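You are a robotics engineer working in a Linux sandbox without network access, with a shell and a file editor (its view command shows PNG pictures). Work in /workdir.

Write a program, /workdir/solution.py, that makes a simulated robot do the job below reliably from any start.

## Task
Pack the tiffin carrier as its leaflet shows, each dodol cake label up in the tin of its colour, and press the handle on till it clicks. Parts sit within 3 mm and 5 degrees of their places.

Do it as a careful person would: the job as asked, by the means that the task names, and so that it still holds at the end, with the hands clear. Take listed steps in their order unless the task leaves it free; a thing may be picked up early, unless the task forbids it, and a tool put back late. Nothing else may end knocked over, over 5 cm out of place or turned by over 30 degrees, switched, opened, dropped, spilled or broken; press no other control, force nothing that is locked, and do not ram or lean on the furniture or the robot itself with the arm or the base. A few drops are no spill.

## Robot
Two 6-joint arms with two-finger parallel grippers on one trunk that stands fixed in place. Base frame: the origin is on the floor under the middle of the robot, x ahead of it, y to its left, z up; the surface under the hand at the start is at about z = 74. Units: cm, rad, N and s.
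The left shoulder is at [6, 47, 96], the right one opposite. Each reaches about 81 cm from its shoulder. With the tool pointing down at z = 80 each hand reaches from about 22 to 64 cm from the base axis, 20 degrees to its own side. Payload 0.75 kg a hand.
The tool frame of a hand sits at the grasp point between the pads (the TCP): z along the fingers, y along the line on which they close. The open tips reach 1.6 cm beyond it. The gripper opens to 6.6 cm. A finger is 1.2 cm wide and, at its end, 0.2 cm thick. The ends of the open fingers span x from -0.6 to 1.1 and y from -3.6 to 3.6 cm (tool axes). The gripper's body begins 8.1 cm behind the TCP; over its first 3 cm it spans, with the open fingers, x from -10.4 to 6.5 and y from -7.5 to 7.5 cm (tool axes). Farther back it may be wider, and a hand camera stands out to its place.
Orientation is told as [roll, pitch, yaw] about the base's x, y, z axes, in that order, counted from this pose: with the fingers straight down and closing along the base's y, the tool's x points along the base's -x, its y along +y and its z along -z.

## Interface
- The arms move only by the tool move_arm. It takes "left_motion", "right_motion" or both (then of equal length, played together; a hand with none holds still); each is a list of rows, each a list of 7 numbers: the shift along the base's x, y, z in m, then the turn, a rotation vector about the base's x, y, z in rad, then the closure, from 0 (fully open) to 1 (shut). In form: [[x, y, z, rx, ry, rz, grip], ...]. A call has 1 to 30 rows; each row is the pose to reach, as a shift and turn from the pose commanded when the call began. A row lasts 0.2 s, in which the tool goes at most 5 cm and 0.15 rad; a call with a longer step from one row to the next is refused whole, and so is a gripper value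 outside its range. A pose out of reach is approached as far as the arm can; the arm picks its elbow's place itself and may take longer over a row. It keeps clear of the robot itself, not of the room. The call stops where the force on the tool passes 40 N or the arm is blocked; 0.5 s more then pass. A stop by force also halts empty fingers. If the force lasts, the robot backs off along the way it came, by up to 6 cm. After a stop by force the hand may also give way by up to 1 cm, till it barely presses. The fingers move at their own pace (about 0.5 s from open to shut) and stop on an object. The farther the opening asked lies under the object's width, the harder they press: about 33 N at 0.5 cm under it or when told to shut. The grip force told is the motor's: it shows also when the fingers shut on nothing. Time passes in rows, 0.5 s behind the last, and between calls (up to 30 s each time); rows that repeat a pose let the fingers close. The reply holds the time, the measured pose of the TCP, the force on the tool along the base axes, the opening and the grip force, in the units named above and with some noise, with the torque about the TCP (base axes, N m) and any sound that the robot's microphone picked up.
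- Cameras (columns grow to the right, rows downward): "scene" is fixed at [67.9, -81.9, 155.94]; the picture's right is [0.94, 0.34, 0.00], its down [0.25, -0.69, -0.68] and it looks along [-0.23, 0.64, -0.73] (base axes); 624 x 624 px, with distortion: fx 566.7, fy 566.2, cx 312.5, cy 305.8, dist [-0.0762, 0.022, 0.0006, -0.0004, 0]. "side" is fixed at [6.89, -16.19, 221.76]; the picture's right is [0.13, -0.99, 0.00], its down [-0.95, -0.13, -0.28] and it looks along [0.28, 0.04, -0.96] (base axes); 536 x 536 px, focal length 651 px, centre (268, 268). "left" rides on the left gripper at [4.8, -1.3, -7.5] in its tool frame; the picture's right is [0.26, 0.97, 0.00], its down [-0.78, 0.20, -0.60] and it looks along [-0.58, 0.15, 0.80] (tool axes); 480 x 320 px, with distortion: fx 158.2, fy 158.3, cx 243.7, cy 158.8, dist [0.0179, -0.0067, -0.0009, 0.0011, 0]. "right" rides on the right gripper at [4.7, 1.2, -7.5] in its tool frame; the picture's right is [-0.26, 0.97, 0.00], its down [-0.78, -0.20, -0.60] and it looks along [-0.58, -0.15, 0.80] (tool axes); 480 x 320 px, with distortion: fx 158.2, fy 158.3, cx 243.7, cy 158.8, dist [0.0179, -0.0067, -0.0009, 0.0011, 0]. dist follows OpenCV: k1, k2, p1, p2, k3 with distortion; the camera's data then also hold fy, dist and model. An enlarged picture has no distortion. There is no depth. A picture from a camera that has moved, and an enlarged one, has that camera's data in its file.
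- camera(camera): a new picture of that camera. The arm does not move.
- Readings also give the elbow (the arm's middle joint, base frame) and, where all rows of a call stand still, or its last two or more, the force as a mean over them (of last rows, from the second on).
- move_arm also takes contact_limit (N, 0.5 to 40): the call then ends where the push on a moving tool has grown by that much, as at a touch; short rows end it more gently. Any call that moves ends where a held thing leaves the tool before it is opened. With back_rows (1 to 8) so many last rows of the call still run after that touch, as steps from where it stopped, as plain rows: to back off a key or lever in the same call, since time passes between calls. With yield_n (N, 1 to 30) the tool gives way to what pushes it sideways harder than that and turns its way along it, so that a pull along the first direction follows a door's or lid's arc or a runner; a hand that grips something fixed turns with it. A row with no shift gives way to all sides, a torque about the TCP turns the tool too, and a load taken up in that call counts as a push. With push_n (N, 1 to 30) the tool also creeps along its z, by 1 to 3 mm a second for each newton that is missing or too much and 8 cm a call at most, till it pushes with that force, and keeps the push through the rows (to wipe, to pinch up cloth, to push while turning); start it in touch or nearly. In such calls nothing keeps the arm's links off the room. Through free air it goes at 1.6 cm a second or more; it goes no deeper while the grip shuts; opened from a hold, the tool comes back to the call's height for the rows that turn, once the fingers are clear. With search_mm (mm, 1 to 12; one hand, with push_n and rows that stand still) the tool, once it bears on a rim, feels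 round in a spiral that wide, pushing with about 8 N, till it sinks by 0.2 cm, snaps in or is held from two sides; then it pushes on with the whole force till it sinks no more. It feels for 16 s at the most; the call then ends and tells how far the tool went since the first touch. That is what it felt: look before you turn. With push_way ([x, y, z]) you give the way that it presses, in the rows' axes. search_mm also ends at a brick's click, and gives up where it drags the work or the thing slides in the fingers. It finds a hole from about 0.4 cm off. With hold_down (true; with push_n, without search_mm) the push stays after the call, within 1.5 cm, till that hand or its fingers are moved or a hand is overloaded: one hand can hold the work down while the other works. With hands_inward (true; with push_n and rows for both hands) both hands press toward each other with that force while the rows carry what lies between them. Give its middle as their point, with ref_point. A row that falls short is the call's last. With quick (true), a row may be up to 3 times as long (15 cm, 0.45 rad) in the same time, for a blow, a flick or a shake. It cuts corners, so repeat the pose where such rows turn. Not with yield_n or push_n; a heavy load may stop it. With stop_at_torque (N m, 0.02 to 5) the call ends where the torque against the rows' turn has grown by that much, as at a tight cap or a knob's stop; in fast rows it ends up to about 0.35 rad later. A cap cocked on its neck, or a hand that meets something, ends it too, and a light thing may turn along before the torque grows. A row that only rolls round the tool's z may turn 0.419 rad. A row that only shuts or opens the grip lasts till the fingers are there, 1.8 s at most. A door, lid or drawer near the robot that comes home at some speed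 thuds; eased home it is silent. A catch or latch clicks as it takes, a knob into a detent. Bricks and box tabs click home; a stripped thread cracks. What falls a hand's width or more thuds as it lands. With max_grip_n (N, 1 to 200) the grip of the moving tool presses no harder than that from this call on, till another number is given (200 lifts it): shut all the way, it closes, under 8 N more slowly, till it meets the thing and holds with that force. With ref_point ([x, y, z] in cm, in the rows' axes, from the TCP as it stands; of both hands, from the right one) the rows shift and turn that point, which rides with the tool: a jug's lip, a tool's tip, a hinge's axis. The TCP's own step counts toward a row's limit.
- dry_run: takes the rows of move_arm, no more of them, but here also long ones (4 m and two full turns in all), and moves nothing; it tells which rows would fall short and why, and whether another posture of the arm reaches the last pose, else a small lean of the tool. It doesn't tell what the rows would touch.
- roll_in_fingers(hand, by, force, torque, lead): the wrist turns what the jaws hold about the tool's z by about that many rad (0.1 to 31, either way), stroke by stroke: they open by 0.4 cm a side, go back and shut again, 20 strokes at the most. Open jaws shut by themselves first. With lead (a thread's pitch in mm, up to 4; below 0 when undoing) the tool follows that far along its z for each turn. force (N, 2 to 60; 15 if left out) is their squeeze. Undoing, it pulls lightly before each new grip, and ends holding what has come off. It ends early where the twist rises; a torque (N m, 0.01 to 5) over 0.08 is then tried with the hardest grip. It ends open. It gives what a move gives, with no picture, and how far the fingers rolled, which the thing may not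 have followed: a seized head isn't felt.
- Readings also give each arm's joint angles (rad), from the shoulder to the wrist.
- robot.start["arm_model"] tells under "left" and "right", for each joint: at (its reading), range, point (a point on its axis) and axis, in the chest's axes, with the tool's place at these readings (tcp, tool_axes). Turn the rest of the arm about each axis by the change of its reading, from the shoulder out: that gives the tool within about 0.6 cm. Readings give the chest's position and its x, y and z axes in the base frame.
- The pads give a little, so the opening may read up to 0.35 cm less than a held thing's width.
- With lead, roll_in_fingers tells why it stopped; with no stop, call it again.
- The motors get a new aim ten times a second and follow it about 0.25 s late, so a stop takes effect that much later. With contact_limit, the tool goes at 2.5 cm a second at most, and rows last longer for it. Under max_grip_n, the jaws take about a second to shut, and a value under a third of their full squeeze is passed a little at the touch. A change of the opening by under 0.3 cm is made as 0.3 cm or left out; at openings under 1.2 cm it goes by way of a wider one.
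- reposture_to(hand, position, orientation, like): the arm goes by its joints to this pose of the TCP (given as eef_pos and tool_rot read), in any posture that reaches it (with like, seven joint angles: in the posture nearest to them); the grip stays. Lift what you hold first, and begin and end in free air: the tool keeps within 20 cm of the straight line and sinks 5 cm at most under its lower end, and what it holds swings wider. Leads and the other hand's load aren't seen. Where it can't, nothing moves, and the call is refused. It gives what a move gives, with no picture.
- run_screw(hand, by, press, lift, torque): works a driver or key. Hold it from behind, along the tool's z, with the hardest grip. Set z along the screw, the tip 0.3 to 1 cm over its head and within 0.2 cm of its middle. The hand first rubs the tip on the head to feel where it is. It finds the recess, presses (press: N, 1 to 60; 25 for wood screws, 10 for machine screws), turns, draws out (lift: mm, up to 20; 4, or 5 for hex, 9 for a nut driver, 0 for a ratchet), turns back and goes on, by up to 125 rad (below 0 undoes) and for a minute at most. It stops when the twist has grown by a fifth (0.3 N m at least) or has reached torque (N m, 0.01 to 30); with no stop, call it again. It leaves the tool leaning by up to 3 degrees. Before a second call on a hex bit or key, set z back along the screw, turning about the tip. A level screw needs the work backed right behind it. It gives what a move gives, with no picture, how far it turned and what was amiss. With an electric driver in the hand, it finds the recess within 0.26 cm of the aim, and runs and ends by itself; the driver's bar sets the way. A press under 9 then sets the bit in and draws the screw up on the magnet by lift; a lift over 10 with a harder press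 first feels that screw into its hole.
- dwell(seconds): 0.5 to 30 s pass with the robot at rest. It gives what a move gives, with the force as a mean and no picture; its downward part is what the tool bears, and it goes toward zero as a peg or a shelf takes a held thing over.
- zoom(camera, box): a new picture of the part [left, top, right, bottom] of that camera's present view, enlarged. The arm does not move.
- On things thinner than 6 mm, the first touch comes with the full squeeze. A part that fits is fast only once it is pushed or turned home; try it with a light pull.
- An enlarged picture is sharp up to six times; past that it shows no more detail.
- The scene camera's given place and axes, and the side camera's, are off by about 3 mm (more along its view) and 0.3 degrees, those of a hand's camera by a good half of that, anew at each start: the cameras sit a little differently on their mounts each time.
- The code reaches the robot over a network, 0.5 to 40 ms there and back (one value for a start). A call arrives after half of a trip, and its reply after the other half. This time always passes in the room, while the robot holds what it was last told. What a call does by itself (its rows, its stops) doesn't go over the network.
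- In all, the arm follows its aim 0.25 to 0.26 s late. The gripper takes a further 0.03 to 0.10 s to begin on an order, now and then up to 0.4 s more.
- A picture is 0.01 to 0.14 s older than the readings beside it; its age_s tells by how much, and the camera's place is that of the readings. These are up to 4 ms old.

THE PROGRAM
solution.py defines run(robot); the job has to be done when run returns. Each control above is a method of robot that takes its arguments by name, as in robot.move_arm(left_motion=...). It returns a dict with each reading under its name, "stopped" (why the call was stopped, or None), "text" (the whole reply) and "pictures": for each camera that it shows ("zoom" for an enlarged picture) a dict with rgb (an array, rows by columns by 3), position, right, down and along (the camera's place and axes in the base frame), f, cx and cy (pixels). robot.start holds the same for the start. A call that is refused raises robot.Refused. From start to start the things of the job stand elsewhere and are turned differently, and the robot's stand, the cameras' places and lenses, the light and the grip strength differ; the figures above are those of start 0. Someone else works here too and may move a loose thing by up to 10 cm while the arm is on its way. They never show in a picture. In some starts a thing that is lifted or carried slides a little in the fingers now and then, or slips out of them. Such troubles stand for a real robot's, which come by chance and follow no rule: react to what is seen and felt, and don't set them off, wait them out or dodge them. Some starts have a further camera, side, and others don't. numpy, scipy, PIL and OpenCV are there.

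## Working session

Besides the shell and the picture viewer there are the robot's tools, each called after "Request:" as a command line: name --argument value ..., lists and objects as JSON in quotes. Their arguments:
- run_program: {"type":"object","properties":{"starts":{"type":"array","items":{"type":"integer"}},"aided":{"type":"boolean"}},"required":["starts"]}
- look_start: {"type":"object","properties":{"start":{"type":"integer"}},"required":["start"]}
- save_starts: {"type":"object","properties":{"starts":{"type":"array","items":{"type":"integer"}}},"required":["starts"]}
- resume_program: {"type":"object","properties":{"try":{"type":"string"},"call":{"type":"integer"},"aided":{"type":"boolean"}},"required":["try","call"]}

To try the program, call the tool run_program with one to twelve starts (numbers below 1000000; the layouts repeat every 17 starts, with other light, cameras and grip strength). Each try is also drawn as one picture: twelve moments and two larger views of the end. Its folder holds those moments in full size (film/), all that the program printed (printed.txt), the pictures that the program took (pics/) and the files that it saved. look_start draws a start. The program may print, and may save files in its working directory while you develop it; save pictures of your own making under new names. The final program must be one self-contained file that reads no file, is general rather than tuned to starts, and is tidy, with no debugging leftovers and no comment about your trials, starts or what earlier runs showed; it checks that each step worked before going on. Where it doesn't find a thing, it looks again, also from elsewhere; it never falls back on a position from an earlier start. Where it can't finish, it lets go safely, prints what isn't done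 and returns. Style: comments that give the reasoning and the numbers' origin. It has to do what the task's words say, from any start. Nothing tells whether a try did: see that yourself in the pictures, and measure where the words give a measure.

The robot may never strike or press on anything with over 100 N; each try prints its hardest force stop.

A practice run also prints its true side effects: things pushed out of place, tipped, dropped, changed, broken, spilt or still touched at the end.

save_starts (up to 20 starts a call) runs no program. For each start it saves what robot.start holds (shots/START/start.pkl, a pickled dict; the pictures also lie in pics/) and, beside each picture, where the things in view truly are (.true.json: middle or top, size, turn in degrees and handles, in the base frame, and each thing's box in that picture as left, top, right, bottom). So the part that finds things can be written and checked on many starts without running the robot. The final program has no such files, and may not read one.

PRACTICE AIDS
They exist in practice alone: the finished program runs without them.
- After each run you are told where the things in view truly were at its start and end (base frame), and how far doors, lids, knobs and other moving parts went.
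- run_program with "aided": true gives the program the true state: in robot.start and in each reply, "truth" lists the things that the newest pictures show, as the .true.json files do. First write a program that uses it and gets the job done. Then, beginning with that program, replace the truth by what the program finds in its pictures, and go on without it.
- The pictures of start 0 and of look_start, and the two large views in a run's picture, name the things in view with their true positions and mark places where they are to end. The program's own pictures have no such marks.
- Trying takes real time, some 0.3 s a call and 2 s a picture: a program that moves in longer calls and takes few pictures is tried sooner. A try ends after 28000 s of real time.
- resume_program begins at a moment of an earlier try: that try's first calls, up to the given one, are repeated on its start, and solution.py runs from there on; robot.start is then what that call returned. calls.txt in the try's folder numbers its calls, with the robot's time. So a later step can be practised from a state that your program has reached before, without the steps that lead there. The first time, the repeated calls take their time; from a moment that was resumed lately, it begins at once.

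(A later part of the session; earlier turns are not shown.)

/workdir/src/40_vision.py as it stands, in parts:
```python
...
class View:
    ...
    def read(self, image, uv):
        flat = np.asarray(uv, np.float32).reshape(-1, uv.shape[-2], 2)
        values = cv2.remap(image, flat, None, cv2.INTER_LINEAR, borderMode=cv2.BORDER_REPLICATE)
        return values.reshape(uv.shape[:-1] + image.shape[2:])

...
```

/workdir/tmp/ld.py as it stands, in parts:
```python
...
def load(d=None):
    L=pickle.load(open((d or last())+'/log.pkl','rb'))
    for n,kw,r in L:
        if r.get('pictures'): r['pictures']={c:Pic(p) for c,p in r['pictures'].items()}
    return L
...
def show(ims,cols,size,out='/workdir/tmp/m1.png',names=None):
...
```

```bash
cd /workdir; cat src/40_vision* src/50_survey*
```

```text
# ----------------------------------------------------------------------------
# Seeing: fitting the shapes' edges to the edges in pictures
# ----------------------------------------------------------------------------

def doubts(across, height, tilt, spin):
    """Standard deviations of a pose: shifts along, then turns about the base's axes."""
    return np.array([across, across, height, tilt, tilt, spin])


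SURE = doubts(1e-3, 1e-3, 1e-5, 1e-5)
# Fixed draws from a normal distribution, to spread trial poses over a doubt.
DRAWS = np.vstack([np.zeros(6), np.random.default_rng(0).normal(size=(399, 6))])


class Body:
    """A shape at a pose T, believed beforehand to lie within doubt of prior."""

    def __init__(self, shape, T, doubt=SURE):
        self.shape, self.T, self.prior, self.doubt = shape, T, T, doubt


class View:
    """An undistorted picture. T, in doubt like a body's pose, is the pose of what
    carries the camera: the tool for a hand's camera, else the camera itself."""

    def __init__(self, picture, doubt=SURE, tool=None):
        told = camera_pose(picture)
        self.T = self.prior = told if tool is None else tool
        self.mount, self.doubt = inverse(self.T) @ told, doubt
        self.f, self.centre = picture["f"], np.array([picture["cx"], picture["cy"]])
        self.rgb = np.asarray(picture["rgb"], np.float32)
        self.size = np.array(self.rgb.shape[1::-1])
        self.screens = []  # (shape, the body or view whose pose it has or None for this view, margin)
        # The root evens out contrast between dark and light surroundings. Colour is
        # tripled, as wood on wood differs in little else, and smoothed more, being grainier.
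        root = np.sqrt(self.rgb / 255 + 0.01)
        self.image = (cv2.GaussianBlur(root, (0, 0), 0.7)
                      + 2 * cv2.GaussianBlur(root - root.mean(2, keepdims=True), (0, 0), 1.3))
        self.cache = {}

    @property
    def camera(self):
        return self.T @ self.mount

    def project(self, points):
        C = self.camera
        c = (points - C[:3, 3]) @ C[:3, :3]
        return self.centre + self.f * c[..., :2] / np.maximum(c[..., 2:], 0.1)

    def scale(self, point):
        """Pixels to a centimetre near point."""
        return self.f / max(moved(inverse(self.camera), point)[2], 1.0)

    def from_above(self, middle, reach, scale=8.0):
        """The picture as if the camera looked straight down at the square round middle.

        In it, a thing that is moved over the table keeps its size and nearly its outline.
        """
        eye, size = self.camera[:3, 3], int(2 * reach * scale)
        centre = size / 2 + scale * (eye - middle)[:2] * [1, -1]
        square = corners([-reach, reach], [-reach, reach], [0]) / 4 + middle
        warp = cv2.getPerspectiveTransform(
            np.float32(self.project(square)), np.float32(size / 2 + scale * (square - middle)[:, :2] * [1, -1]))
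        rgb = cv2.warpPerspective(self.rgb, warp, (size, size), borderMode=cv2.BORDER_REPLICATE)
        return View(dict(rgb=rgb, position=eye, right=X, down=-Y, along=-Z, f=scale * (eye - middle)[2],
                         cx=centre[0], cy=centre[1]))

    def behind(self, bodies):
        """The same view, told of bodies that may hide things in it."""
        view = copy.copy(self)
        view.screens = self.screens + [(body.shape, body, 0.08) for body in bodies]
        return view

    def shows(self, points, own=None):
        """Which points are in the picture and behind no screen but the body own."""
        uv = self.project(points)
        seen = np.all((uv > 2) & (uv < self.size - 3), -1)
        for shape, owner, margin in self.screens:
            if (owner or self) is not own:
                back = inverse((owner or self).T)
                seen &= ~shape.hides(moved(back, points), moved(back, self.camera[:3, 3]), margin)
        return seen

    def read(self, image, uv):
        flat = np.asarray(uv, np.float32).reshape(-1, uv.shape[-2], 2)
        values = cv2.remap(image, flat, None, cv2.INTER_LINEAR, borderMode=cv2.BORDER_REPLICATE)
        return values.reshape(uv.shape[:-1] + image.shape[2:])

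    def slope(self, blur):
        """The colours' slopes along both picture axes at this blur, and a faint edge's slope."""
        blur = round(2 * max(blur, 0.8)) / 2
        if blur not in self.cache:
            smooth = cv2.GaussianBlur(self.image, (0, 0), blur)
            dx, dy = (cv2.Sobel(smooth, cv2.CV_32F, *k, scale=1 / 8) for k in ((1, 0), (0, 1)))
            grain = np.median(np.hypot(dx[::4, ::4], dy[::4, ::4]).sum(2))
            self.cache[blur] = dx, dy, max(2.5 * grain, 0.02 / blur)
        return self.cache[blur]

    def strength(self, uv, normals, signs, blur):
        """0..1: how much of an edge lies at uv across the normals, lighter where signs say."""
        dx, dy, faint = self.slope(blur)
        return edge_strength(self.read(dx, uv), self.read(dy, uv), normals, signs, faint)

    def strength_maps(self, step, border):
        """The strength at every step-th pixel, for 16 normals with a sign and 8 without."""
        if (step, border) not in self.cache:
            dx, dy, faint = self.slope(0.6 * step)
            maps = [edge_strength(dx[::step, ::step], dy[::step, ::step],
                                  np.float32(heading(k * math.pi / 8)[:2]), np.float32(k < 16), faint)
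                    for k in range(24)]
            self.cache[step, border] = np.pad(np.float32(maps), ((0, 0), (border, border + 1), (border, border + 1)))
        return self.cache[step, border]

    def outline(self, body, keyed=None):
        """The body's edge samples that show: their points, pixels, normals and signs."""
        T = body.T
        s, seen = body.shape.edges(moved(inverse(T), self.camera[:3, 3]))
        s = s[seen if keyed is None else seen & ((s[:, 12] > 0) == keyed)]
        s = s[self.shows(moved(T, s[:, :3]), body)]
        points = moved(T, s[:, :3])
        uv = self.project(points)
        tangents = unit(self.project(points + 0.01 * s[:, 3:6] @ T[:3, :3].T) - uv)
        normals = tangents[:, ::-1] * [1, -1]
        lighter = self.project(points + 0.01 * s[:, 6:9] @ T[:3, :3].T) - uv
        return points, uv, normals, np.sign((lighter * normals).sum(1).round(9))

    def rates(self, points, normals, pivot):
        """Pixels by which points cross their edges for each of six motions about pivot."""
        C = self.camera
        c = (points - C[:3, 3]) @ C[:3, :3]
        across = (np.c_[normals, -(normals * c[:, :2]).sum(1) / c[:, 2]] * self.f / c[:, 2:]) @ C[:3, :3].T
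        return np.c_[across, np.cross(points - pivot, across)]

    def colour(self, points, own):
        """Hue (degrees), saturation and value of the median colour at those points of the body own that show."""
        points = moved(own.T, points)
        seen = self.shows(points, own)
        rgb = np.median(self.read(self.rgb, self.project(points[seen] if seen.any() else points)), 0) / 255
        return cv2.cvtColor(np.float32([[rgb]]), cv2.COLOR_RGB2HSV)[0, 0]


def edge_strength(dx, dy, normals, signs, faint):
    """Slope across an edge counts for it and slope along it against it; it saturates past faint."""
    across = dx * normals[..., :1] + dy * normals[..., 1:]
    along = dy * normals[..., :1] - dx * normals[..., 1:]
    ones = np.ones(3, np.float32)
    size = (np.where(signs == 0, np.abs(across) @ ones, signs * (across @ ones)) - np.abs(along) @ ones).clip(0)
    return size / (size + faint)


def strengths(view, body):
    _, uv, normals, signs = view.outline(body)
    return view.strength(uv, normals, signs, 1.0) if len(uv) else np.zeros(0)


def match(view, body):
    """0..1: the mean edge strength under the body's outline; little if little of it shows."""
    found = strengths(view, body)
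    return found.sum() / (len(found) + 10)


def edge_offsets(view, body, reach):
    """For each edge sample: its point, normal, the offset (px) to the picture's edge, a weight."""
    points, uv, normals, signs = view.outline(body)
    if len(uv) == 0:
        return points, normals, np.zeros(0), np.zeros(0)
    reach = max(reach * view.scale(body.T[:3, 3]), 2.0)
    ticks = np.linspace(-reach, reach, 21)
    profile = view.strength(uv[:, None] + ticks[:, None] * normals[:, None], normals[:, None],
                            signs[:, None], reach / 8)
    left, mid, right = profile[:, :-2], profile[:, 1:-1], profile[:, 2:]
    merit = mid * ((mid > left) & (mid >= right)) * np.exp(-1.5 * (ticks[1:-1] / reach) ** 2)
    best = (np.arange(len(uv)), merit.argmax(1))
    fine = 0.5 * (left[best] - right[best]) / np.minimum(left[best] - 2 * mid[best] + right[best], -1e-6)
    return (points, normals, ticks[1:-1][best[1]] + fine.clip(-0.5, 0.5) * (ticks[1] - ticks[0]),
            mid[best] ** 2 * (merit[best] > 0))


def adjust(views, bodies, reach=0.3, rounds=6):
    """Fit bodies and cameras together by least squares on the edge offsets.

    Edges are sought within reach cm at first and ever nearer after. The priors
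    hold whatever the pictures leave open.
    """
    free = [*views, *bodies]
    stiffness = np.diag(np.concatenate([k.doubt for k in free]) ** -2.0)
    for span in np.geomspace(reach, 0.1, rounds):
        rows, offsets, weights, widths = [], [], [], []
        for v, view in enumerate(views):
            for b, body in enumerate(bodies, len(views)):
                points, normals, offset, weight = edge_offsets(view, body, span)
                J = np.zeros((len(points), len(free), 6))
                J[:, b] = view.rates(points, normals, body.T[:3, 3])
                J[:, v] = -view.rates(points, normals, view.T[:3, 3])
                rows.append(J.reshape(len(points), 6 * len(free)))
                offsets.append(offset)
                weights.append(weight)
                widths.append(np.full(len(points), max(0.35 * span * view.scale(body.T[:3, 3]), 0.7)))
        J, offset, weight, width = (np.concatenate(k) for k in (rows, offsets, weights, widths))
        pull = np.concatenate([difference(k.T, k.prior) for k in free])
        d = 0 * pull
        for _ in range(4):
            # Edge errors are far from independent, hence twice the width as their deviation.
            w = weight / (1 + ((offset - J @ d) / width) ** 2) ** 2 / (2 * width) ** 2
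            d = np.linalg.solve(J.T @ (w[:, None] * J) + stiffness, J.T @ (w * offset) + stiffness @ pull)
        for k, step in zip(free, d.reshape(-1, 6)):
            k.T = nudged(k.T, step)


def scan(view, body, poses, reach, grain=0.15, keyed=None, apart=None):
    """Try each of poses at every shift across the line of sight, up to reach cm in steps of grain.

    Gives (score, pose) pairs, the best first: one for each of poses or, with
    apart, one for each place that is the best within so many cm.
    """
    start, scale = body.T, view.scale(body.T[:3, 3])
    step = max(2, round(grain * scale))
    border = 4 * math.ceil(reach * scale / step / 4)
    maps, width = view.strength_maps(step, border), 2 * border + 1
    scores = np.zeros((len(poses), width, width), np.float32)
    for score, body.T in zip(scores, poses):
        _, uv, normals, signs = view.outline(body, keyed)
        sector = np.round(np.arctan2(normals[:, 1], normals[:, 0]) * 8 / math.pi).astype(int)
        sector = np.where(signs == 0, 16 + sector % 8, (sector + 8 * (signs < 0)) % 16)
        picks = np.c_[sector, np.round(uv / step).astype(int)][::1 + len(uv) // 200]
        for k, u, v in picks:
            score += maps[k, v:v + width, u:u + width]
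        score /= len(picks) + 10
    body.T = start
    if apart is None:
        peaks = [(k, *divmod(score.argmax(), width)) for k, score in enumerate(scores)]
    else:
        best = scores.max(0)
        tops = np.argwhere((best == ndimage.maximum_filter(best, round(2 * apart * scale / step))) & (best > 0.1))
        peaks = [(scores[:, v, u].argmax(), v, u) for v, u in tops]
    peaks.sort(key=lambda peak: -scores[peak])
    return [(scores[k, v, u], shifted(poses[k], view.camera[:3, :2] @ [u - border, v - border] * step / scale))
            for k, v, u in peaks]


def seek(view, body, doubt, reach, trials=60):
    """The score and the pose, within about doubt of the body's, that suit this one picture best.

    Edge fits stick at wrong edges a few millimetres off, so the most promising
    of many trial poses are fitted, and then poses close to the best of these.
    """
    kept = body.T, body.prior, body.doubt, view.T, view.prior, view.doubt
    guess, view.prior, view.doubt, body.doubt = body.T, view.T, SURE, doubt
    poses, fits = [nudged(guess, d * doubt) for d in DRAWS[:trials]], []
    for grain, count in ((0.2, 4), (0.1, 3)):
        for _, T in scan(view, body, poses, reach, grain)[:count]:
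            body.T, body.prior = T, pose(guess[:3, :3], T[:3, 3])
            adjust([view], [body])
            unlikely = ((difference(guess, body.T) / doubt)[3:] ** 2).sum()
            fits.append((match(view, body) - 0.003 * unlikely, body.T))
        best = max(fits, key=lambda fit: fit[0])
        poses, reach = [nudged(best[1], 0.4 * d * doubt) for d in DRAWS[:1 + trials // 2]], min(reach, 0.8)
    body.T, body.prior, body.doubt, view.T, view.prior, view.doubt = kept
    return best


def spins(view, body, span, count):
    """Turns of the body about its own axis, up to span and 8 degrees apart, that best suit its keyed edges."""
    start, found = body.T, []
    for _, T in scan(view, body, [spun(start, a) for a in np.arange(-span, span, 2 * DEG)], 0.4, 0.1, keyed=True):
        angle = spin_between(start, T)
        if all(abs(wrap(angle - other, math.pi)) > 8 * DEG for other in found):
            found.append(angle)
    return found[:count]



# ----------------------------------------------------------------------------
# Recognising the parts
# ----------------------------------------------------------------------------

# Hue in degrees and saturation. Both are needed: the purple tin's glossy wall
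# takes on the table's brown, which brings its hue close to red but leaves it pale.
COLOURS = {"green": (105, 0.47), "yellow": (43, 0.78), "red": (7, 0.70), "purple": (285, 0.42)}
SEEN = 0.4  # parts match their edges by 0.5 to 0.85, a bare table or a wrong place by 0.35 or less


class Part(Body):
    def __init__(self, name, T):
        self.name, self.kind = name, name.split()[-1]
        self.sizes = KINDS[self.kind]
        self.level = False  # known to lie flat
        self.sighted = False  # a hand's camera has told its turn
        self.surveyed = False  # the scene camera has shown it
        self.lost = False  # its pose is a guess, good only to keep clear of it
        super().__init__(self.sizes.shape, T)

    @property
    def round(self):
        return self.kind in ("cake", "lid")

    @property
    def keyed(self):
        """Whether it is round but for its lugs or straps."""
        return self.kind in ("tin", "base")

    @property
    def points(self):
        return moved(self.T, self.shape.cloud)

    @property
    def centre(self):
        """Its middle, in its own axes."""
        return Z * 2.45 * (self.kind == "handle")

    @property
    def middle(self):
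        return moved(self.T, self.centre)

    @property
    def footprint(self):
        """Points round what it rests on, in its own axes."""
        if self.kind == "handle":
            return np.vstack([corners([-6.2, 0, 6.2], [0], [0, 1.5]), corners([-3, 0, 3], [0], [GRIP_HEIGHT])])
        return circle(self.sizes.foot, -self.sizes.rest)

    @property
    def discs(self):
        """Seen from above, discs round these points of it cover it; their radius is its span."""
        reach = {"handle": 4.3, "tin": 1.3, "base": 0.9}.get(self.kind, 0)
        return self.centre + np.outer([-1, -0.33, 0.33, 1] if reach else [0], reach * X)

    def doubts(self, shift, angle):
        """A doubt about this part's pose; a round part's turn about its axis is left alone."""
        return doubts(shift, shift, angle, 1e-5 if self.round else angle)

    def flat(self, p, yaw):
        """Its pose with the middle over p, when it lies as now but on a flat surface at p's height."""
        R = turn(Z * yaw)
        if self.kind == "handle":  # on its side; the grip is thinner than the bar is wide and droops a little
            R = R @ turn(X * math.copysign(92 * DEG, self.T[2, 1]))
        return pose(R, p + Z * self.sizes.rest - (R @ self.centre) * [1, 1, 0])


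def lying_ways(kind):
    """The rotations in which a kind of thing may lie; the edge of a board tilts it."""
    if kind in ("board", "base"):
        return [turn(Z * a * DEG) for a in range(0, 180, 2 if kind == "board" else 5)]
    if kind == "handle":
        return [turn(Z * a * DEG) @ turn(X * roll * DEG) for a in range(0, 360, 8) for roll in (90, 78, 102)]
    most = math.asin(BOARD[2] / KINDS[kind].foot)
    return [np.eye(3)] + [turn(heading(2 * math.pi * k / count) * tilt)
                          for count, tilt in ((6, most / 2), (12, most)) for k in range(count)]


def leads(view, middle, reach, kind, shape):
    """(score, pose) of the places within reach of middle that look like shape, a thing of that kind."""
    top = view.from_above(middle + 2 * Z, reach + (20 if kind in ("board", "base") else 7))
    poses = [pose(R, middle + Z * (KINDS[kind].rest + BOARD[2] / 2 * (kind != "board"))) for R in lying_ways(kind)]
    return [(score, T) for score, T in scan(top, Body(shape, poses[0]), poses, reach, 0.25, apart=3)
            if score > 0.35 and view.shows(T[None, :3, 3])[0]]


def colour_name(colour, paled=False):
    """The nearest of the four colours, if any is near. Glare leaves a paled surface its hue alone."""
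    hue, saturation, _ = colour
    apart = {name: norm((s if paled else saturation) * heading(hue * DEG) - s * heading(h * DEG))
             for name, (h, s) in COLOURS.items()}
    name = min(apart, key=apart.get)
    return name if apart[name] < 0.4 and saturation > 0.15 else None


def wooden(colour, hue):
    return abs(wrap(colour[0] - hue, 360)) < 20 and colour[1] > 0.2


def name_of(view, part):
    """What the colours make of a part of this kind and pose; None if they don't suit the kind."""
    def at(points):
        return view.colour(points, part)

    front = heading(bearing(moved(inverse(part.T), view.camera[:3, 3])) + np.linspace(-0.9, 0.9, 21))
    if part.keyed:
        colour = colour_name(at(RIM * front - 1.2 * Z))
        if part.kind == "base":
            return "base" if colour == "green" else None
        return colour and colour + " tin"
    if part.kind == "cake":
        colour = colour_name(at(circle(2.0, 0)), True) or colour_name(at(CAKE_RADIUS * front - 0.7 * Z), True)
        white_label = at(circle(1.1, 0))[1] < 0.35
        return colour + " cake" if colour and white_label else None
    if part.kind == "lid":
        knob, disc = at(circle(0.5, 1.9)), at(circle(3.8, 0.3))
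        return "lid" if knob[2] < 0.8 * disc[2] and disc[1] < 0.3 else None
    if part.kind == "board":
        return "board" if wooden(at(circle(9, 0, 32)), 35) else None
    grip = at(np.outer(np.linspace(-3, 3, 13), X) + GRIP_HEIGHT * Z)
    steel = at(corners([-5.9, -5.5, 5.5, 5.9], [math.copysign(0.9, part.T[2, 1])], [0.3, 0.7, 1.1]))
    return "handle" if wooden(grip, 22) and grip[1] > steel[1] + 0.1 else None


def find(view, part, reach, angle=0.07, spin=0):
    """Seek part within reach of where it is thought to be: the score and the pose in this view.

    With spin, the turn of a tin or the base may be that far off. It is then also sought
    without its lugs or straps, and the likeliest turns are tried on that place.
    """
    fits = [seek(view, part, part.doubts(0.3, angle), reach)]
    if not (spin and part.keyed):
        return fits[0]
    start, shape, part.shape = part.T, part.shape, part.shape.plain
    _, plain = seek(view, part, doubts(0.3, 0.3, angle, 1e-5), reach)
    part.T, part.shape = plain, shape
    for turned in spins(view, part, spin, 3):
        part.T = spun(plain, turned)
        fits.append(seek(view, part, part.doubts(0.15, 0.03), 0.4, 12))
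    # By its mean strength, a turn that hides the lugs would look best. So the edges' strength is
    # summed as far as it exceeds that of chance, and a turn costs up to 4 edge samples.
    merits = []
    for _, part.T in fits:
        merits.append((strengths(view, part) - 0.25).sum() - 4 * min(abs(spin_between(start, part.T)) / 0.3, 1))
    part.T = start
    return fits[np.argmax(merits)]


def rest_on(view, part, height, doubt):
    """Fit part to a view, given the height of its origin: that tells the distance better than its size."""
    eye = view.camera[:3, 3]
    part.T = shifted(part.T, (part.T[:3, 3] - eye) * (height - part.T[2, 3]) / (part.T[2, 3] - eye[2]))
    part.prior, part.doubt = part.T, part.doubts(2.0, 0.1)
    part.doubt[2] = doubt
    adjust([view], [part], 0.25, 5)
    return match(view, part)
```

```bash
cd /workdir; cat tmp/d.sh; cat tmp/j.py; cat tmp/tr.py; grep -n "handle" runs/013_start103/dbg.txt | tail -30 | cut -c1-220
```

```text
#!/bin/sh
# d.sh RUN [regex]  : filtered debug log
grep -E "${2:-MOVE|TROUBLE|##|watch|gate|down|released|press|Error|cpu}" /workdir/runs/$1/dbg.txt | cut -c1-${3:-170} | tr -s ' '
# j.py RUN from to : joints and pose, call by call
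exec(open('/workdir/tmp/ld.py').read())
L=[e for e in load('/workdir/runs/'+sys.argv[1]) if e[0]!='tag']
for i in range(int(sys.argv[2]),int(sys.argv[3])+1):
    n,kw,r=L[i]
    if n=='move_arm':
        h='left' if 'left_motion' in kw else 'right';R=np.array(kw[h+'_motion'])
        print(i,h[0],len(R),(R[-1,:3]*100).round(1),np.round(r[h+'_eef_pos'],1),np.round(np.delete(r[h+'_joint angles'],2),2),r[h+'_opening'],np.round(r[h+'_wrist_force']).astype(int))
# tr.py RUN name from to : true place of a part relative to the base, call by call
exec(open('/workdir/tmp/lib.py').read())
L=[e for e in load('/workdir/runs/'+sys.argv[1]) if e[0]!='tag'];T={};nm=sys.argv[2];last=None
for i,(n,kw,r) in enumerate(L):
    T.update({t['name']:t for t in r.get('truth',[])})
    if int(sys.argv[3])<=i<=int(sys.argv[4]) and n!='zoom':
        t,b=T[true_name(nm)],T[true_name('base')];h='left' if 'left_motion' in kw else 'right'
        d=np.array(t['centre'])-b['centre']+[0,0,5.45+OFF[nm.split()[-1]]-SEATS.get(nm,0)]
        print(i,h[0],len(kw.get(h+'_motion',[])),d.round(1),'t%d/%d'%(t['tilt'],b['tilt']),'o',r[h+'_opening'],r[h+'_finger_force'],np.round(r[h+'_eef_pos'],1),np.round(r[h+'_wrist_force']).astype(int))
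374:611 MOVE handle right final=False lean=13 level=True [ 54.3 -12.1  75. ] -> [32.6 -2.7 75. ] vs[-0.7 -0.2 -0.1 t92/92 y4]
376:615   sight handle 0.61 d=(0.18 -0.19 -0.23|-0.3 -0.7 -2.7)
378:617   sight handle 0.62 d=(0.29 -0.02 -0.29|4.8 -7.9 -0.5)
382:624   hold handle 0.55 d=(0.22 0.17 -0.33|-1.8 7.3 2.2) vs[-0.6 -0.5 0.6 t78/69 y2]
384:626   hold handle 0.57 d=(0.09 0.09 -0.35|-3.4 0.1 -0.8) vs[-0.8 -0.6 0.8 t92/86 y3]
388:636 MOVE handle right final=True lean=22 level=True [32.6 -2.4 75. ] -> [ 48.5 -34.5  93.5] vs[-0.7 -0.4 -0.1 t92/92 y1]
390:640   sight handle 0.61 d=(0.52 -0.25 -0.07|-0.8 0.8 -0.8)
392:642   sight handle 0.59 d=(0.06 -0.19 -0.11|2.2 -1.3 2.5)
396:648   hold handle 0.55 d=(-0.02 -0.27 -0.68|2.8 -1.1 1.9) vs[-0.5 -0.3 0.7 t92/92 y1]
```

```bash
cd /workdir; for s in 103 104 106 108 109; do echo == $s; awk '/MOVE handle.*final=True/{p=1} p' runs/013_start$s/dbg.txt | grep -v "err=" | cut -c1-170 | tr -s ' ' | head -24 | tail -22; done 2>&1 | grep -v "sight handle" | head -100
```

```text
== 103
645 at grasp d=(-0.31 0.27 0.82|0.0 -0.5 0.7)
646 opening 1.68 force 33.0
648 hold handle 0.55 d=(-0.02 -0.27 -0.68|2.8 -1.1 1.9) vs[-0.5 -0.3 0.7 t92/92 y1]
648 grasp slid 0.77 swung 4
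648 travel right n=29 least=2.0 ends=2.0 top=104 to [ 49.7 -35.8 101.2]
650 travel left n=22 least=5.8 ends=5.8 top=106 to [ 41.8 -19.1 100.7]
653 watch [55 47 59 57] 2 dt=0.89 rel[0.09 -0.08 -0.01 t5/0 y1]
653 grasp slid 0.88 swung 1
657 watch [55 45 56 53] 1 dt=0.06 rel[0.17 -0.00 0.00 t0/0 y1]
657 gate 0 h=3.2 0.11 -0.10 t0.3 c0.1
662 watch [56 46 56 53] 4 dt=0.09 rel[0.09 -0.02 -0.05 t0/0 y0]
662 gate 1 h=1.6 0.13 -0.25 t0.2 c0.1
666 watch [56 48 57 52] 1 dt=0.01 rel[0.13 -0.00 -0.01 t0/0 y0]
666 gate 1 h=1.6 0.04 -0.01 t0.3 c0.0
667 down [0.07 0.19 0.01]
670 ## right hand out of reach, approached as far as the arm can: row 3 (row 3: joint 5 at its end (1 is at the shoulder); short by 0.4 cm and 0.0 rad)
672 watch [57 51 57 48] 1 dt=0.14 rel[0.14 -0.04 -0.09 t0/0 y-0]
672 released [0.09 0.11 0. ] true[-0.1 0.0 0.2 t0]
672 travel right n=15 least=3.3 ends=2.5 top=107 to [ 48.6 -34.4 107.3]
673 ## right hand out of reach, approached as far as the arm can: row 1 (row 1: joint 5 at its end (1 is at the shoulder); short by 2.1 cm and 0.017 rad)
== 104
688 ## stops so far: 2, the hardest at 40 N
689 ## stops so far: 2, the hardest at 40 N
690 ## stops so far: 2, the hardest at 40 N
692 ## stops so far: 2, the hardest at 40 N
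694 ## stops so far: 2, the hardest at 40 N
695 ## stops so far: 2, the hardest at 40 N
696 ## stops so far: 2, the hardest at 40 N
697 ## stops so far: 2, the hardest at 40 N
697 at grasp d=(0.07 -0.02 -0.00|-0.0 0.1 0.0)
698 ## stops so far: 2, the hardest at 40 N
698 opening 1.66 force 33.1
699 ## stops so far: 2, the hardest at 40 N
700 hold handle 0.59 d=(-0.07 0.03 0.01|0.5 -0.4 0.4) vs[-0.2 0.1 -0.0 t91/92 y-0]
700 grasp slid 0.07 swung 1
700 travel right n=30 least=2.0 ends=2.0 top=104 to [ 54.2 -36. 100.6]
701 ## stops so far: 2, the hardest at 40 N
702 ## stops so far: 2, the hardest at 40 N
702 travel left n=27 least=5.8 ends=5.8 top=106 to [ 48.3 -16.3 100.6]
703 ## stops so far: 2, the hardest at 40 N
705 watch [53 48 59 54] 2 dt=0.30 rel[0.04 0.06 -0.04 t3/0 y2]
== 106
632 ## stops so far: 1, the hardest at 40 N
633 ## stops so far: 1, the hardest at 40 N
634 ## stops so far: 1, the hardest at 40 N
636 ## stops so far: 1, the hardest at 40 N
638 ## stops so far: 1, the hardest at 40 N
639 ## stops so far: 1, the hardest at 40 N
640 ## stops so far: 1, the hardest at 40 N
640 at grasp d=(-0.04 0.23 0.57|0.4 -0.1 0.3)
641 ## stops so far: 1, the hardest at 40 N
641 opening 1.67 force 33.0
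642 ## stops so far: 1, the hardest at 40 N
643 hold handle 0.56 d=(0.06 -0.21 -0.41|-0.7 -1.2 1.0) vs[-1.2 0.2 0.3 t93/93 y-1]
643 grasp slid 0.50 swung 2
643 travel right n=29 least=2.0 ends=2.0 top=104 to [ 47.8 -25. 101.3]
644 ## stops so far: 1, the hardest at 40 N
645 ## stops so far: 1, the hardest at 40 N
645 travel left n=17 least=5.8 ends=5.8 top=106 to [ 38.2 -10.8 102.4]
646 ## stops so far: 1, the hardest at 40 N
648 watch [60 48 53 55] 4 dt=0.39 rel[0.08 0.11 -0.01 t4/0 y-1]
648 grasp slid 0.21 swung 0
== 108
642 at grasp d=(-0.15 -0.13 0.37|-0.3 0.3 -0.2)
643 opening 1.66 force 32.8
645 hold handle 0.59 d=(0.12 0.02 -0.21|-0.6 -2.0 -0.6) vs[0.1 0.0 0.2 t91/92 y-1]
645 grasp slid 0.22 swung 2
645 travel right n=29 least=2.0 ends=2.0 top=104 to [ 43.6 -26.3 100.7]
647 travel left n=15 least=3.7 ends=3.7 top=106 to [ 37.1 -7.3 103.6]
650 watch [50 0 68 51] 2 dt=0.97 rel[-0.03 -0.73 -0.19 t6/0 y-3]
650 grasp slid 0.32 swung 2
654 watch [50 32 58 57] 2 dt=0.15 rel[0.16 -0.56 -0.12 t5/0 y-3]
654 gate 0 h=3.2 0.24 -0.12 t0.8 c0.2
658 watch [48 35 42 55] 2 dt=0.15 rel[0.21 -0.34 -0.19 t5/0 y-3]
658 gate 1 h=1.6 0.21 -0.09 t0.5 c0.1
664 watch [48 32 41 55] 2 dt=0.05 rel[0.19 -0.37 -0.10 t5/0 y-2]
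664 gate 1 h=1.6 0.07 0.10 t0.3 c0.2
665 down [0.21 0.32 0.02]
670 watch [58 48 65 55] 3 dt=0.73 rel[0.07 -0.00 -0.11 t0/0 y-1]
670 released [0.22 0.09 0.02] true[0.0 -0.1 0.2 t0]
670 travel right n=21 least=0.2 ends=0.9 top=107 to [ 44.8 -27.2 107.3]
670 TROUBLE the right arm has no clear way
672 travel right n=6 least=-0.8 ends=-0.8 top=100 to [ 38.5 -22.9 100.3]
== 109
594 at grasp d=(0.01 0.19 0.50|-0.1 -0.3 0.3)
595 opening 1.68 force 31.7
597 hold handle 0.58 d=(-0.02 0.03 -0.20|1.0 -2.5 1.0) vs[-0.2 0.1 0.3 t92/93 y-1]
597 grasp slid 0.17 swung 3
597 travel right n=28 least=2.0 ends=2.0 top=104 to [ 44.5 -14.9 100. ]
598 travel left n=14 least=5.8 ends=5.8 top=106 to [ 32.4 -4.7 103.2]
601 watch [53 36 50 50] 2 dt=0.94 rel[-0.09 -0.48 0.06 t3/0 y-2]
601 grasp slid 0.68 swung 3
604 watch [54 45 52 47] 3 dt=0.31 rel[-0.28 -0.19 -0.03 t3/0 y3]
604 gate 0 h=3.2 0.63 -0.22 t2.4 c0.1
608 watch [54 46 53 48] 0 dt=0.12 rel[-0.24 -0.22 -0.08 t1/0 y2]
608 gate 0 h=3.2 0.11 0.02 t0.3 c0.2
618 watch [55 47 49 50] 4 dt=0.07 rel[-0.15 -0.23 -0.05 t1/0 y2]
618 gate 1 h=1.6 0.11 -0.05 t1.2 c0.2
622 watch [55 47 50 50] 4 dt=0.03 rel[-0.14 -0.19 -0.08 t1/0 y2]
```

```bash
cd /workdir; cat tmp/w.py; cat tmp/st.py; cat tmp/hw.py; python tmp/w.py 013_start108 654 670 2>&1 | tail -5
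```

```text
# w.py RUN call... : draws the watch fits
exec(open('/workdir/tmp/lib.py').read())
L=load('/workdir/runs/'+sys.argv[1]);ims=[];k=-1;Zs=[];packed=();names=[]
for n,kw,r in L:
    if n!='tag': k+=1
    if n=='zoom': Zs.append(r['pictures']['zoom'])
    if n=='tag' and 'packed' in kw: packed=kw['packed']
    if n=='tag' and kw['name']=='watch' and str(k) in sys.argv[2:]:
        c=Part('base',kw['carrier']);c.shape=carrier_shape(packed);p=Part(kw['pname'],kw['part'])
        for pic,C in((Zs[-2],kw['far']),(Zs[-1],kw['near'])):
            v=View(pic);v.T=C;v=v.behind([c,p]);ims.append(draw(v,[c,p],2));names.append(k)
show(ims,min(4,len(ims)),(330,400) if len(ims)>2 else (500,500),names=names)
def state(run,call):
    """a Cell as at the last survey before call"""
    L=load('/workdir/runs/'+run);k=-1
    class RB: start=L[0][2]
    c=Packer(RB)
    for n,kw,r in L:
        if n!='tag': k+=1
        if k>call: break
        if n=='tag' and kw['name']=='survey': S=kw
    c.boards,c.packed=S['boards'],S['packed'];c.parts={n:Part(n,T) for n,T in S['parts'].items()};c.carrier.shape=carrier_shape(c.packed);c.mark_area();return c
# hw.py RUN : replays every watch of a try with the present code (env KIND filters, V=1 lists all starts)
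import os
exec(open('/workdir/tmp/lib.py').read().replace(".replace('#D return','return')",".replace('#D dbg_watch','dbg_watch')"));import time
L=load('/workdir/runs/'+sys.argv[1]);Zs=[]
class RB:
    start=L[0][2];q=[]
    def zoom(s,**kw): return dict(pictures=dict(zoom=s.q.pop(0)))
c=Packer(RB());k=-1;first=True;shut=False;rng=np.random.default_rng(int(os.environ.get('SEED',0)));R={};t0=time.time();last=None
SC=[]
def dbg_watch(free,poses,scores,fits):
    global sc,FITS;sc=scores;FITS=fits
for n,kw,r in L:
    if n!='tag': k+=1
    if n=='zoom': Zs.append(r['pictures']['zoom'])
    elif n=='move_arm':
        for a in c.arms: a.note(r)
        if 'right_motion' in kw: shut=kw['right_motion'][-1][6]==1
    elif n=='tag' and kw['name']=='survey':
        c.boards,c.packed=kw['boards'],kw['packed'];c.parts={m:Part(m,T) for m,T in kw['parts'].items()};c.carrier.shape=carrier_shape(c.packed);first=True;free=False
    elif n=='tag' and kw['name']=='watch' and os.environ.get('KIND','') in kw['pname']:
        p=c.parts[kw['pname']];a=c.right
        if first:
            a.error=difference(a.read,kw['tool'])+rng.normal(size=6)*[.3,.3,.2,.015,.015,.01];c.left.error=np.zeros(6);a.hold=inverse(kw['tool'])@kw['part']
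        if not shut and not free: p.T=upright(c.carrier.T[:3,3]+Z*SEATS[p.name],yaw_of(p.T));free=True
        a.load=None if free else p;a.carry();RB.q=Zs[-2:]
        try: c.watch(p,first)
        except Trouble as e: print(k,e);continue
        first=False;t,u=kw['truth'][true_name(p.name)],kw['truth'][true_name('base')]
        e=versus(p,t)[0]-versus(c.carrier,u)[0];R.setdefault(p.kind+'*'*free,[]).append([norm(e[:2]),abs(e[2]),abs(versus(p,t)[1]),abs(versus(p,t)[2]-versus(c.carrier,u)[2])*(not p.round)]);SC.append(sc)
        if norm(e[:2])>.22:
            print(k,p.name,'h%.0f'%(p.T[2,3]-c.carrier.T[2,3]-SEATS[p.name]),e.round(2),np.round(sc,2),end='; ')
            if os.environ.get('V'):
                print()
                for s_,P in FITS: print('    ',np.round(s_,2),round(sum(s_),2),(versus(Part(p.name,P[3]),t)[0]-versus(Part('base',P[2]),u)[0]).round(2))
print()
for m,v in R.items(): v=np.array(v);print(m,len(v),'rms',np.sqrt((v**2).mean(0)).round(2),'max',v.max(0).round(2))
SC=np.array(SC);print('min carrier',SC[:,[0,2]].max(1).min().round(2),'part',SC[:,[1,3]].max(1).min().round(2),'mean',SC.mean(0),'%ds'%(time.time()-t0))
```

View /workdir/tmp/m1.png

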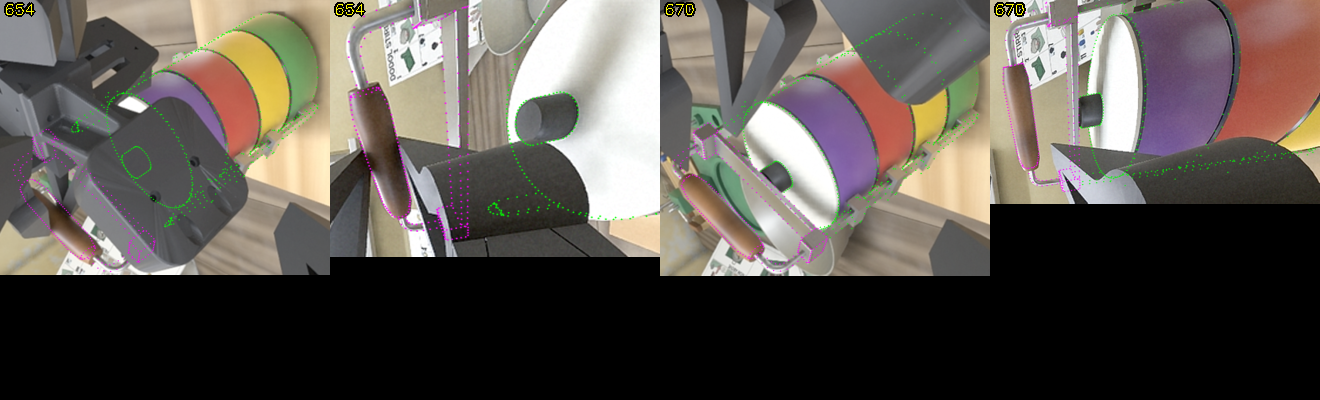

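```bash
cd /workdir; python tmp/j.py 013_start103 666 676; grep -E "^67[3-5] " runs/013_start103/dbg.txt | cut -c1-400; echo; python tmp/j.py 013_start104 156 170;  grep -E "^1(5[0-9]|6[0-9]|70) " runs/013_start104/dbg.txt | grep -v "err=" | cut -c1-250 | tr -s ' '
```

```text
667 r 6 [-0.1  0.  -1.7] [ 50.6 -35.5  98.9] [-0.09  0.79  1.03  1.04  2.05 -0.5 ] 1.68 [ 3 -1  2]
668 r 3 [0. 0. 0.] [ 50.6 -35.5  98.9] [-0.09  0.79  1.03  1.04  2.05 -0.5 ] 3.38 [2 1 0]
669 r 5 [ 1.  -1.8  1. ] [ 51.4 -37.   99.5] [-0.11  0.83  0.94  1.05  2.1  -0.46] 3.38 [-13   3   0]
670 r 6 [ 2.3 -4.1  1.7] [ 52.9 -39.6 100.5] [-0.16  0.92  0.73  1.1   2.19 -0.36] 3.38 [-16   3  -1]
673 r 17 [-3.5  5.7  8.2] [ 53.  -39.6 100.6] [-0.16  0.92  0.73  1.11  2.19 -0.35] 3.38 [15 -3 -2]
674 r 4 [ 1.5 -2.7  0.2] [ 53.  -39.7 100.6] [-0.16  0.92  0.73  1.11  2.19 -0.35] 3.38 [-3  1 -4]
675 r 6 [ 1.  -3.9  2.5] [ 53.  -39.9 100.8] [-0.16  0.92  0.73  1.12  2.2  -0.35] 3.38 [ 4 -1 -2]
676 r 5 [ 1.4 -2.5 -0.1] [ 53.1 -40.2 100.8] [-0.17  0.92  0.72  1.12  2.19 -0.35] 3.38 [-2 -1 -1]
673   ## right hand out of reach, approached as far as the arm can: row 1 (row 1: joint 5 at its end (1 is at the shoulder); short by 2.1 cm and 0.017 rad)
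673 TROUBLE the right arm fell 10 cm short
674   ## right hand out of reach, approached as far as the arm can: row 1 (row 1: joint 5 at its end (1 is at the shoulder); short by 1.4 cm and 0.017 rad)
675   ## right hand out of reach, approached as far as the arm can: row 1 (row 1: joint 5 at its end (1 is at the shoulder); short by 1.1 cm and 0.0 rad)
675 TROUBLE the right arm fell 5 cm short

156 l 6 [ 0.2  3.5 -4.7] [50.5 28.3 80.6] [ 0.66  0.92  1.18 -0.7   1.52 -0.67] 6.6 [10 -9 -5]
158 l 3 [0. 0. 0.] [50.5 28.3 80.6] [ 0.66  0.91  1.19 -0.7   1.51 -0.66] 2.8 [10 -8 -4]
159 l 4 [ 0.1  1.6 -2.2] [51.1 29.6 79.6] [ 0.64  0.92  1.21 -0.7   1.47 -0.65] 2.8 [ 0 -1  2]
160 l 3 [-0.1 -0.2  0.3] [50.9 29.8 79.3] [ 0.64  0.92  1.22 -0.7   1.46 -0.65] 2.8 [ 4 -4 -2]
161 l 5 [ 0.1  1.8 -1.9] [51.1 31.2 77.9] [ 0.61  0.92  1.27 -0.72  1.41 -0.62] 2.8 [ 2 -2  2]
162 l 3 [0. 0. 0.] [51.1 31.2 77.9] [ 0.62  0.92  1.27 -0.73  1.4  -0.61] 0.4 [-2  2  5]
163 l 6 [ 0.2 -0.2  4.5] [51.  31.2 81.1] [ 0.62  0.86  1.28 -0.72  1.45 -0.66] 0.36 [ 9 -6 -8]
165 l 30 [  4.5 -27.8   8. ] [55.8  3.5 89.7] [0.68 0.95 0.66 0.13 1.11 2.07] 0.3 [-8  6 -1]
166 l 12 [-0.4 -8.1 -8.9] [55.3 -4.3 80.5] [0.75 1.13 0.7  0.33 0.66 2.68] 0.3 [-10   9   3]
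168 l 4 [ 0.1 -0.4 -0.5] [55.7 -5.2 84. ] [0.78 1.17 0.49 0.16 0.83 2.83] 0.3 [-10  10   0]
169 l 30 [-1.9 30.1  8.4] [54.4 -3.6 79.8] [0.78 1.16 0.62 0.16 0.8  2.83] 0.28 [-5  4 -2]
170 l 30 [-0.9 27.7 11.4] [53.8 23.3 91.2] [ 0.57  0.82  0.82 -0.31  1.65 -0.05] 0.28 [ 16 -11  -2]
150 survey: boards=2 missing=[] 
151 MOVE yellow tin left final=False lean=49 level=True [56.3 32.2 79.3] -> [51.5 -7.5 78.5] vs[-0.2 0.1 0.0 t0/0 y0]
151 travel left n=20 least=3.5 ends=3.5 top=107 to [50.4 25. 84.8]
155 sight yellow tin 0.73 d=(-0.08 -0.89 -1.39|-2.4 1.2 -2.3)
157 sight yellow tin 0.72 d=(-0.07 -0.04 -0.03|-0.1 -0.2 0.1)
161 at grasp d=(-0.09 -0.12 0.00|0.1 -0.2 0.0)
162 opening 0.4 force 33.0
164 hold yellow tin 0.62 d=(0.22 -0.09 -0.03|8.4 -0.5 -0.4) vs[-0.2 -0.1 -0.1 t10/16 y0]
164 travel left n=40 least=2.5 ends=2.5 top=91 to [55.6 -4.4 81.8]
167 hold yellow tin 0.68 d=(0.10 0.39 -0.03|-5.8 -2.7 0.6) vs[-0.4 -0.3 0.2 t3/5 y-2]
168 ## left hand out of reach, approached as far as the arm can: row 4 (row 4: joint 2 at its end (1 is at the shoulder); short by 0.3 cm and 0.017 rad) / stops so far: 1, the hardest at 40 N / stopped in row 4 (left hand): the force on the tool pa
168 TROUBLE the left arm stopped in row 4 (left hand): the force on the tool passed its limit at 40 N (the readings are from after the stop); the commanded pose is now the measured one
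168 travel left n=41 least=4.5 ends=3.7 top=91 to [51.4 31.7 82.7]
169 ## stops so far: 2, the hardest at 40 N / stopped in row 3 (left hand): the force on the tool passed its limit at 40 N (the readings are from after the stop); the commanded pose is now the measured one
169 TROUBLE the left arm stopped in row 3 (left hand): the force on the tool passed its limit at 40 N (the readings are from after the stop); the commanded pose is now the measured one
169 travel left n=42 least=2.2 ends=1.3 top=91 to [51.4 31.7 82.7]
170 ## stops so far: 2, the hardest at 40 N
```

```bash
cd /workdir; python tmp/j.py 013_start106 92 107;  grep -E "^(8[5-9]|9[0-9]|10[0-7]) " runs/013_start106/dbg.txt | grep -v "err=" | cut -c1-250 | tr -s ' '
```

```text
92 r 3 [0. 0. 0.] [ 56.9 -36.2  77.2] [ 0.21  0.82  1.28 -0.01  1.03 -0.05] 6.6 [-5 -1  2]
93 r 6 [0.3 0.1 7.3] [ 56.8 -36.2  82.7] [ 0.21  0.73  1.24 -0.01  1.18 -0.05] 6.6 [ 2  0 -4]
94 r 25 [-45.1  16.   21. ] [ 12.6 -20.1 105. ] [ 1.35 -0.28  1.9  -0.02  1.5   0.45] 6.6 [ 1  2 -3]
99 r 25 [ 31.5  17.4 -19.5] [44.4 -3.3 85.8] [ 0.78  0.83  0.96  0.22  1.23 -1.02] 6.6 [ -9 -10   2]
100 r 3 [0. 0. 0.] [44.4 -3.3 85.8] [ 0.78  0.83  0.96  0.22  1.23 -1.02] 6.6 [ -8 -10   2]
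101 r 3 [-0.   0.7  2.1] [44.  -2.7 86.4] [ 0.8   0.83  0.94  0.2   1.24 -1.02] 6.6 [-1 -3 -3]
103 r 6 [ 1.6  1.6 -6.1] [46.7 -0.4 85.2] [ 0.79  1.    0.66  0.19  1.31 -1.07] 6.6 [-13 -15  23]
104 r 5 [-0.9 -0.4 -3.6] [46.8 -0.1 85.2] [ 0.8   1.02  0.61  0.19  1.34 -1.07] 6.6 [12 13  4]
105 r 21 [-34.5 -19.8  19.3] [ 12.7 -19.5 105.3] [ 1.36 -0.23  1.84 -0.04  1.56  0.41] 6.6 [2 6 2]
102 sight base 0.58 d=(1.61 0.98 -0.19|-1.7 -0.1 5.3)
104 ## stops so far: 1, the hardest at 40 N / stopped in row 3 (right hand): the force on the tool passed its limit at 40 N (the readings are from after the stop); the commanded pose is now the measured one
104 TROUBLE the right arm stopped in row 3 (right hand): the force on the tool passed its limit at 40 N (the readings are from after the stop); the commanded pose is now the measured one
104 travel right n=19 least=0.7 ends=0.4 top=104 to [ 11. -20. 104.]
105 ## stops so far: 1, the hardest at 40 N
```

```bash
cd /workdir; grep -E "^(9[5-9]|10[0-9]|11[0-9]|12[0-3]) " runs/013_start106/dbg.txt | grep -v "##" | cut -c1-200 | tr -s ' '; ls runs/013_start106 | head; ls runs/013_start106/pics | awk -F_ '$1>95 && $1<106' | head -20; cat tmp/lib.py | head -40
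```

```text
102 sight base 0.58 d=(1.61 0.98 -0.19|-1.7 -0.1 5.3)
102 err=(-1.34 -0.38 0.16|1.7 0.5 -3.0) vs[-0.7 -1.5 -0.2 t0/2 y-9]
104 TROUBLE the right arm stopped in row 3 (right hand): the force on the tool passed its limit at 40 N (the readings are from after the stop); the commanded pose is now the measured one
104 travel right n=19 least=0.7 ends=0.4 top=104 to [ 11. -20. 104.]
108 survey: boards=2 missing=[] ['base vs[-1.3 -0.2 0.0 t0/0 y-16]', 'yellow tin vs[-1.4 -0.4 0.0 t0/0 y-0]']
109 MOVE base right final=False lean=38 level=True [50.3 4.5 78.5] -> [ 47. -24. 79.3] vs[-1.2 -0.3 0.0 t0/0 y-16]
109 travel right n=18 least=2.8 ends=2.8 top=105 to [42.9 2.1 85.1]
113 sight base 0.58 d=(0.07 -0.83 -0.34|2.8 2.0 7.5)
113 err=(-1.32 0.24 0.29|-1.2 -1.7 -2.6) vs[-1.1 -0.9 0.0 t0/0 y-7]
115 sight base 0.61 d=(0.08 0.11 -0.08|-0.2 0.3 1.2)
115 err=(-1.38 0.23 0.33|-1.0 -2.0 -3.5) vs[-1.0 -0.8 0.0 t0/0 y-7]
118 at grasp d=(0.14 -0.21 -0.12|0.0 -0.0 -0.0)
119 opening 0.38 force 32.8
121 hold base 0.63 d=(-0.30 -0.45 0.17|1.2 -3.2 -5.2) vs[-0.7 0.1 -0.2 t2/2 y-2]
121 travel right n=21 least=4.5 ends=2.0 top=85 to [ 47.1 -19.2 82.4]
123 hold base 0.62 d=(0.10 -0.08 -0.06|-0.3 0.6 1.0) vs[-1.0 -0.3 -0.1 t2/4 y-1]
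calls.txt
dbg.txt
film
film.png
log.pkl
pics
printed.txt
solution.py
096_zoom.json
096_zoom.png
098_zoom.json
098_zoom.png
105_zoom.json
105_zoom.png
import sys;sys.path.insert(0,'/workdir/tmp')
from ld import *
for f in sorted(glob.glob('/workdir/src/*.py')): exec(compile(open(f).read().replace('#D return','return'),f,'exec'))
def draw(view,bodies,s=2,crop=True):
    im=cv2.resize((255*(view.rgb/255)**.7).astype(np.uint8),None,fx=s,fy=s,interpolation=cv2.INTER_CUBIC);U=[]
    for b,col in zip(bodies,[(0,255,0),(255,0,255),(0,200,255),(255,120,0)]*3):
        _,uv,n,_=view.outline(b);U.append(uv)
        for p in uv: cv2.circle(im,tuple(np.round(((p+.5)*s-.5)*8).astype(int)),7,col,-1,cv2.LINE_AA,3)
    U=np.vstack(U)
    if crop and len(U)>5:
        a=((U.min(0)-15)*s).astype(int).clip(0);b=((U.max(0)+15)*s).astype(int);im=im[a[1]:b[1],a[0]:b[0]]
    return im
def kind_of(n): return 'base' if n.startswith('green tiffin') else n.split()[-1]
def truth_of(L): return [kw['T'] for n,kw,r in L if n=='tag' and kw['name']=='truth'][0]
def true_name(n): return dict(base='green tiffin tin',lid='tiffin lid',handle='tiffin handle').get(n) or n.replace(' tin',' tiffin tin').replace(' cake',' dodol cake')
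OFF=dict(base=-5.45,tin=2.25,cake=1.3,lid=-.8,handle=-2.45)
def versus(part,t):
    c=part.T[:3,3]-OFF[part.kind]*part.T[:3,2]
    return c-t['centre'],tilt_of(part.T)/DEG-t['tilt'],0 if part.round else wrap(yaw_of(part.T)/DEG-t['yaw'],180)
def dbg_lead(*a): pass
```

```bash
cd /workdir; grep -E "^(9[0-9]|10[0-1]) " runs/013_start106/dbg.txt | grep -v "##" | cut -c1-200 | tr -s ' '; cat > tmp/g.py <<'E'
# g.py RUN call name : zoom at call with true part + true clearance of gripper at later calls
exec(open('/workdir/tmp/lib.py').read())
L=[e for e in load('/workdir/runs/'+sys.argv[1]) if e[0]!='tag'];ims=[]
for k in map(int,sys.argv[2:]):
    ims.append((255*(np.asarray(L[k][2]['pictures']['zoom']['rgb'])/255)**.7).astype(np.uint8))
show(ims,min(4,len(ims)),(330,400) if len(ims)>2 else (400,600),names=sys.argv[2:])
E
python tmp/g.py 013_start106 98 102 113; python - <<'E'
exec(open('/workdir/tmp/lib.py').read())
L=[e for e in load('/workdir/runs/013_start106') if e[0]!='tag']
for k in (102,103,104,105):
    print(k,[(t['name'],t['centre'],t['yaw'],t['tilt']) for t in L[k][2].get('truth',[]) if 'green tif' in t['name']])
print(L[103][2]['text'][:600])
E
```

```text
102 [('green tiffin tin', [49.7, 2.4, 84.1], -69.0, 2)]
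103 [('green tiffin tin', [51.2, 5.7, 84.2], -61.0, 4)]
104 [('green tiffin tin', [51.2, 5.9, 84.2], -60.0, 3)]
105 [('green tiffin tin', [51.5, 4.8, 83.9], -62.0, 0)]
time: 180.5
left_eef_pos: [10.79, 20.22, 104.27]
left_tool_rot: [-0.012, -0.004, -0.899]
left_wrist_force: [0.9, -0.1, -0.1]
left_mean force: [-0.02, -0.07, -0.08]
left_moment: [-0.03, 0.02, 0.02]
left_opening: 6.6
left_finger_force: 0.1
left_joint angles: [1.388, -0.29, 0.0, 1.934, 0.009, 1.489, 0.485]
left_elbow: [5.5, 49.8, 126.41]
right_eef_pos: [46.67, -0.42, 85.23]
right_tool_rot: [-0.056, -0.25, 1.833]
right_wrist_force: [-13.1, -14.8, 23.4]
right_mean force: [-12.01, -15.03, 23.72]
right_moment: [-0.13, -0.45, -0.25]
right_opening: 6.6
right_finger_force: 0.1
right_joint angles: [0.794
```

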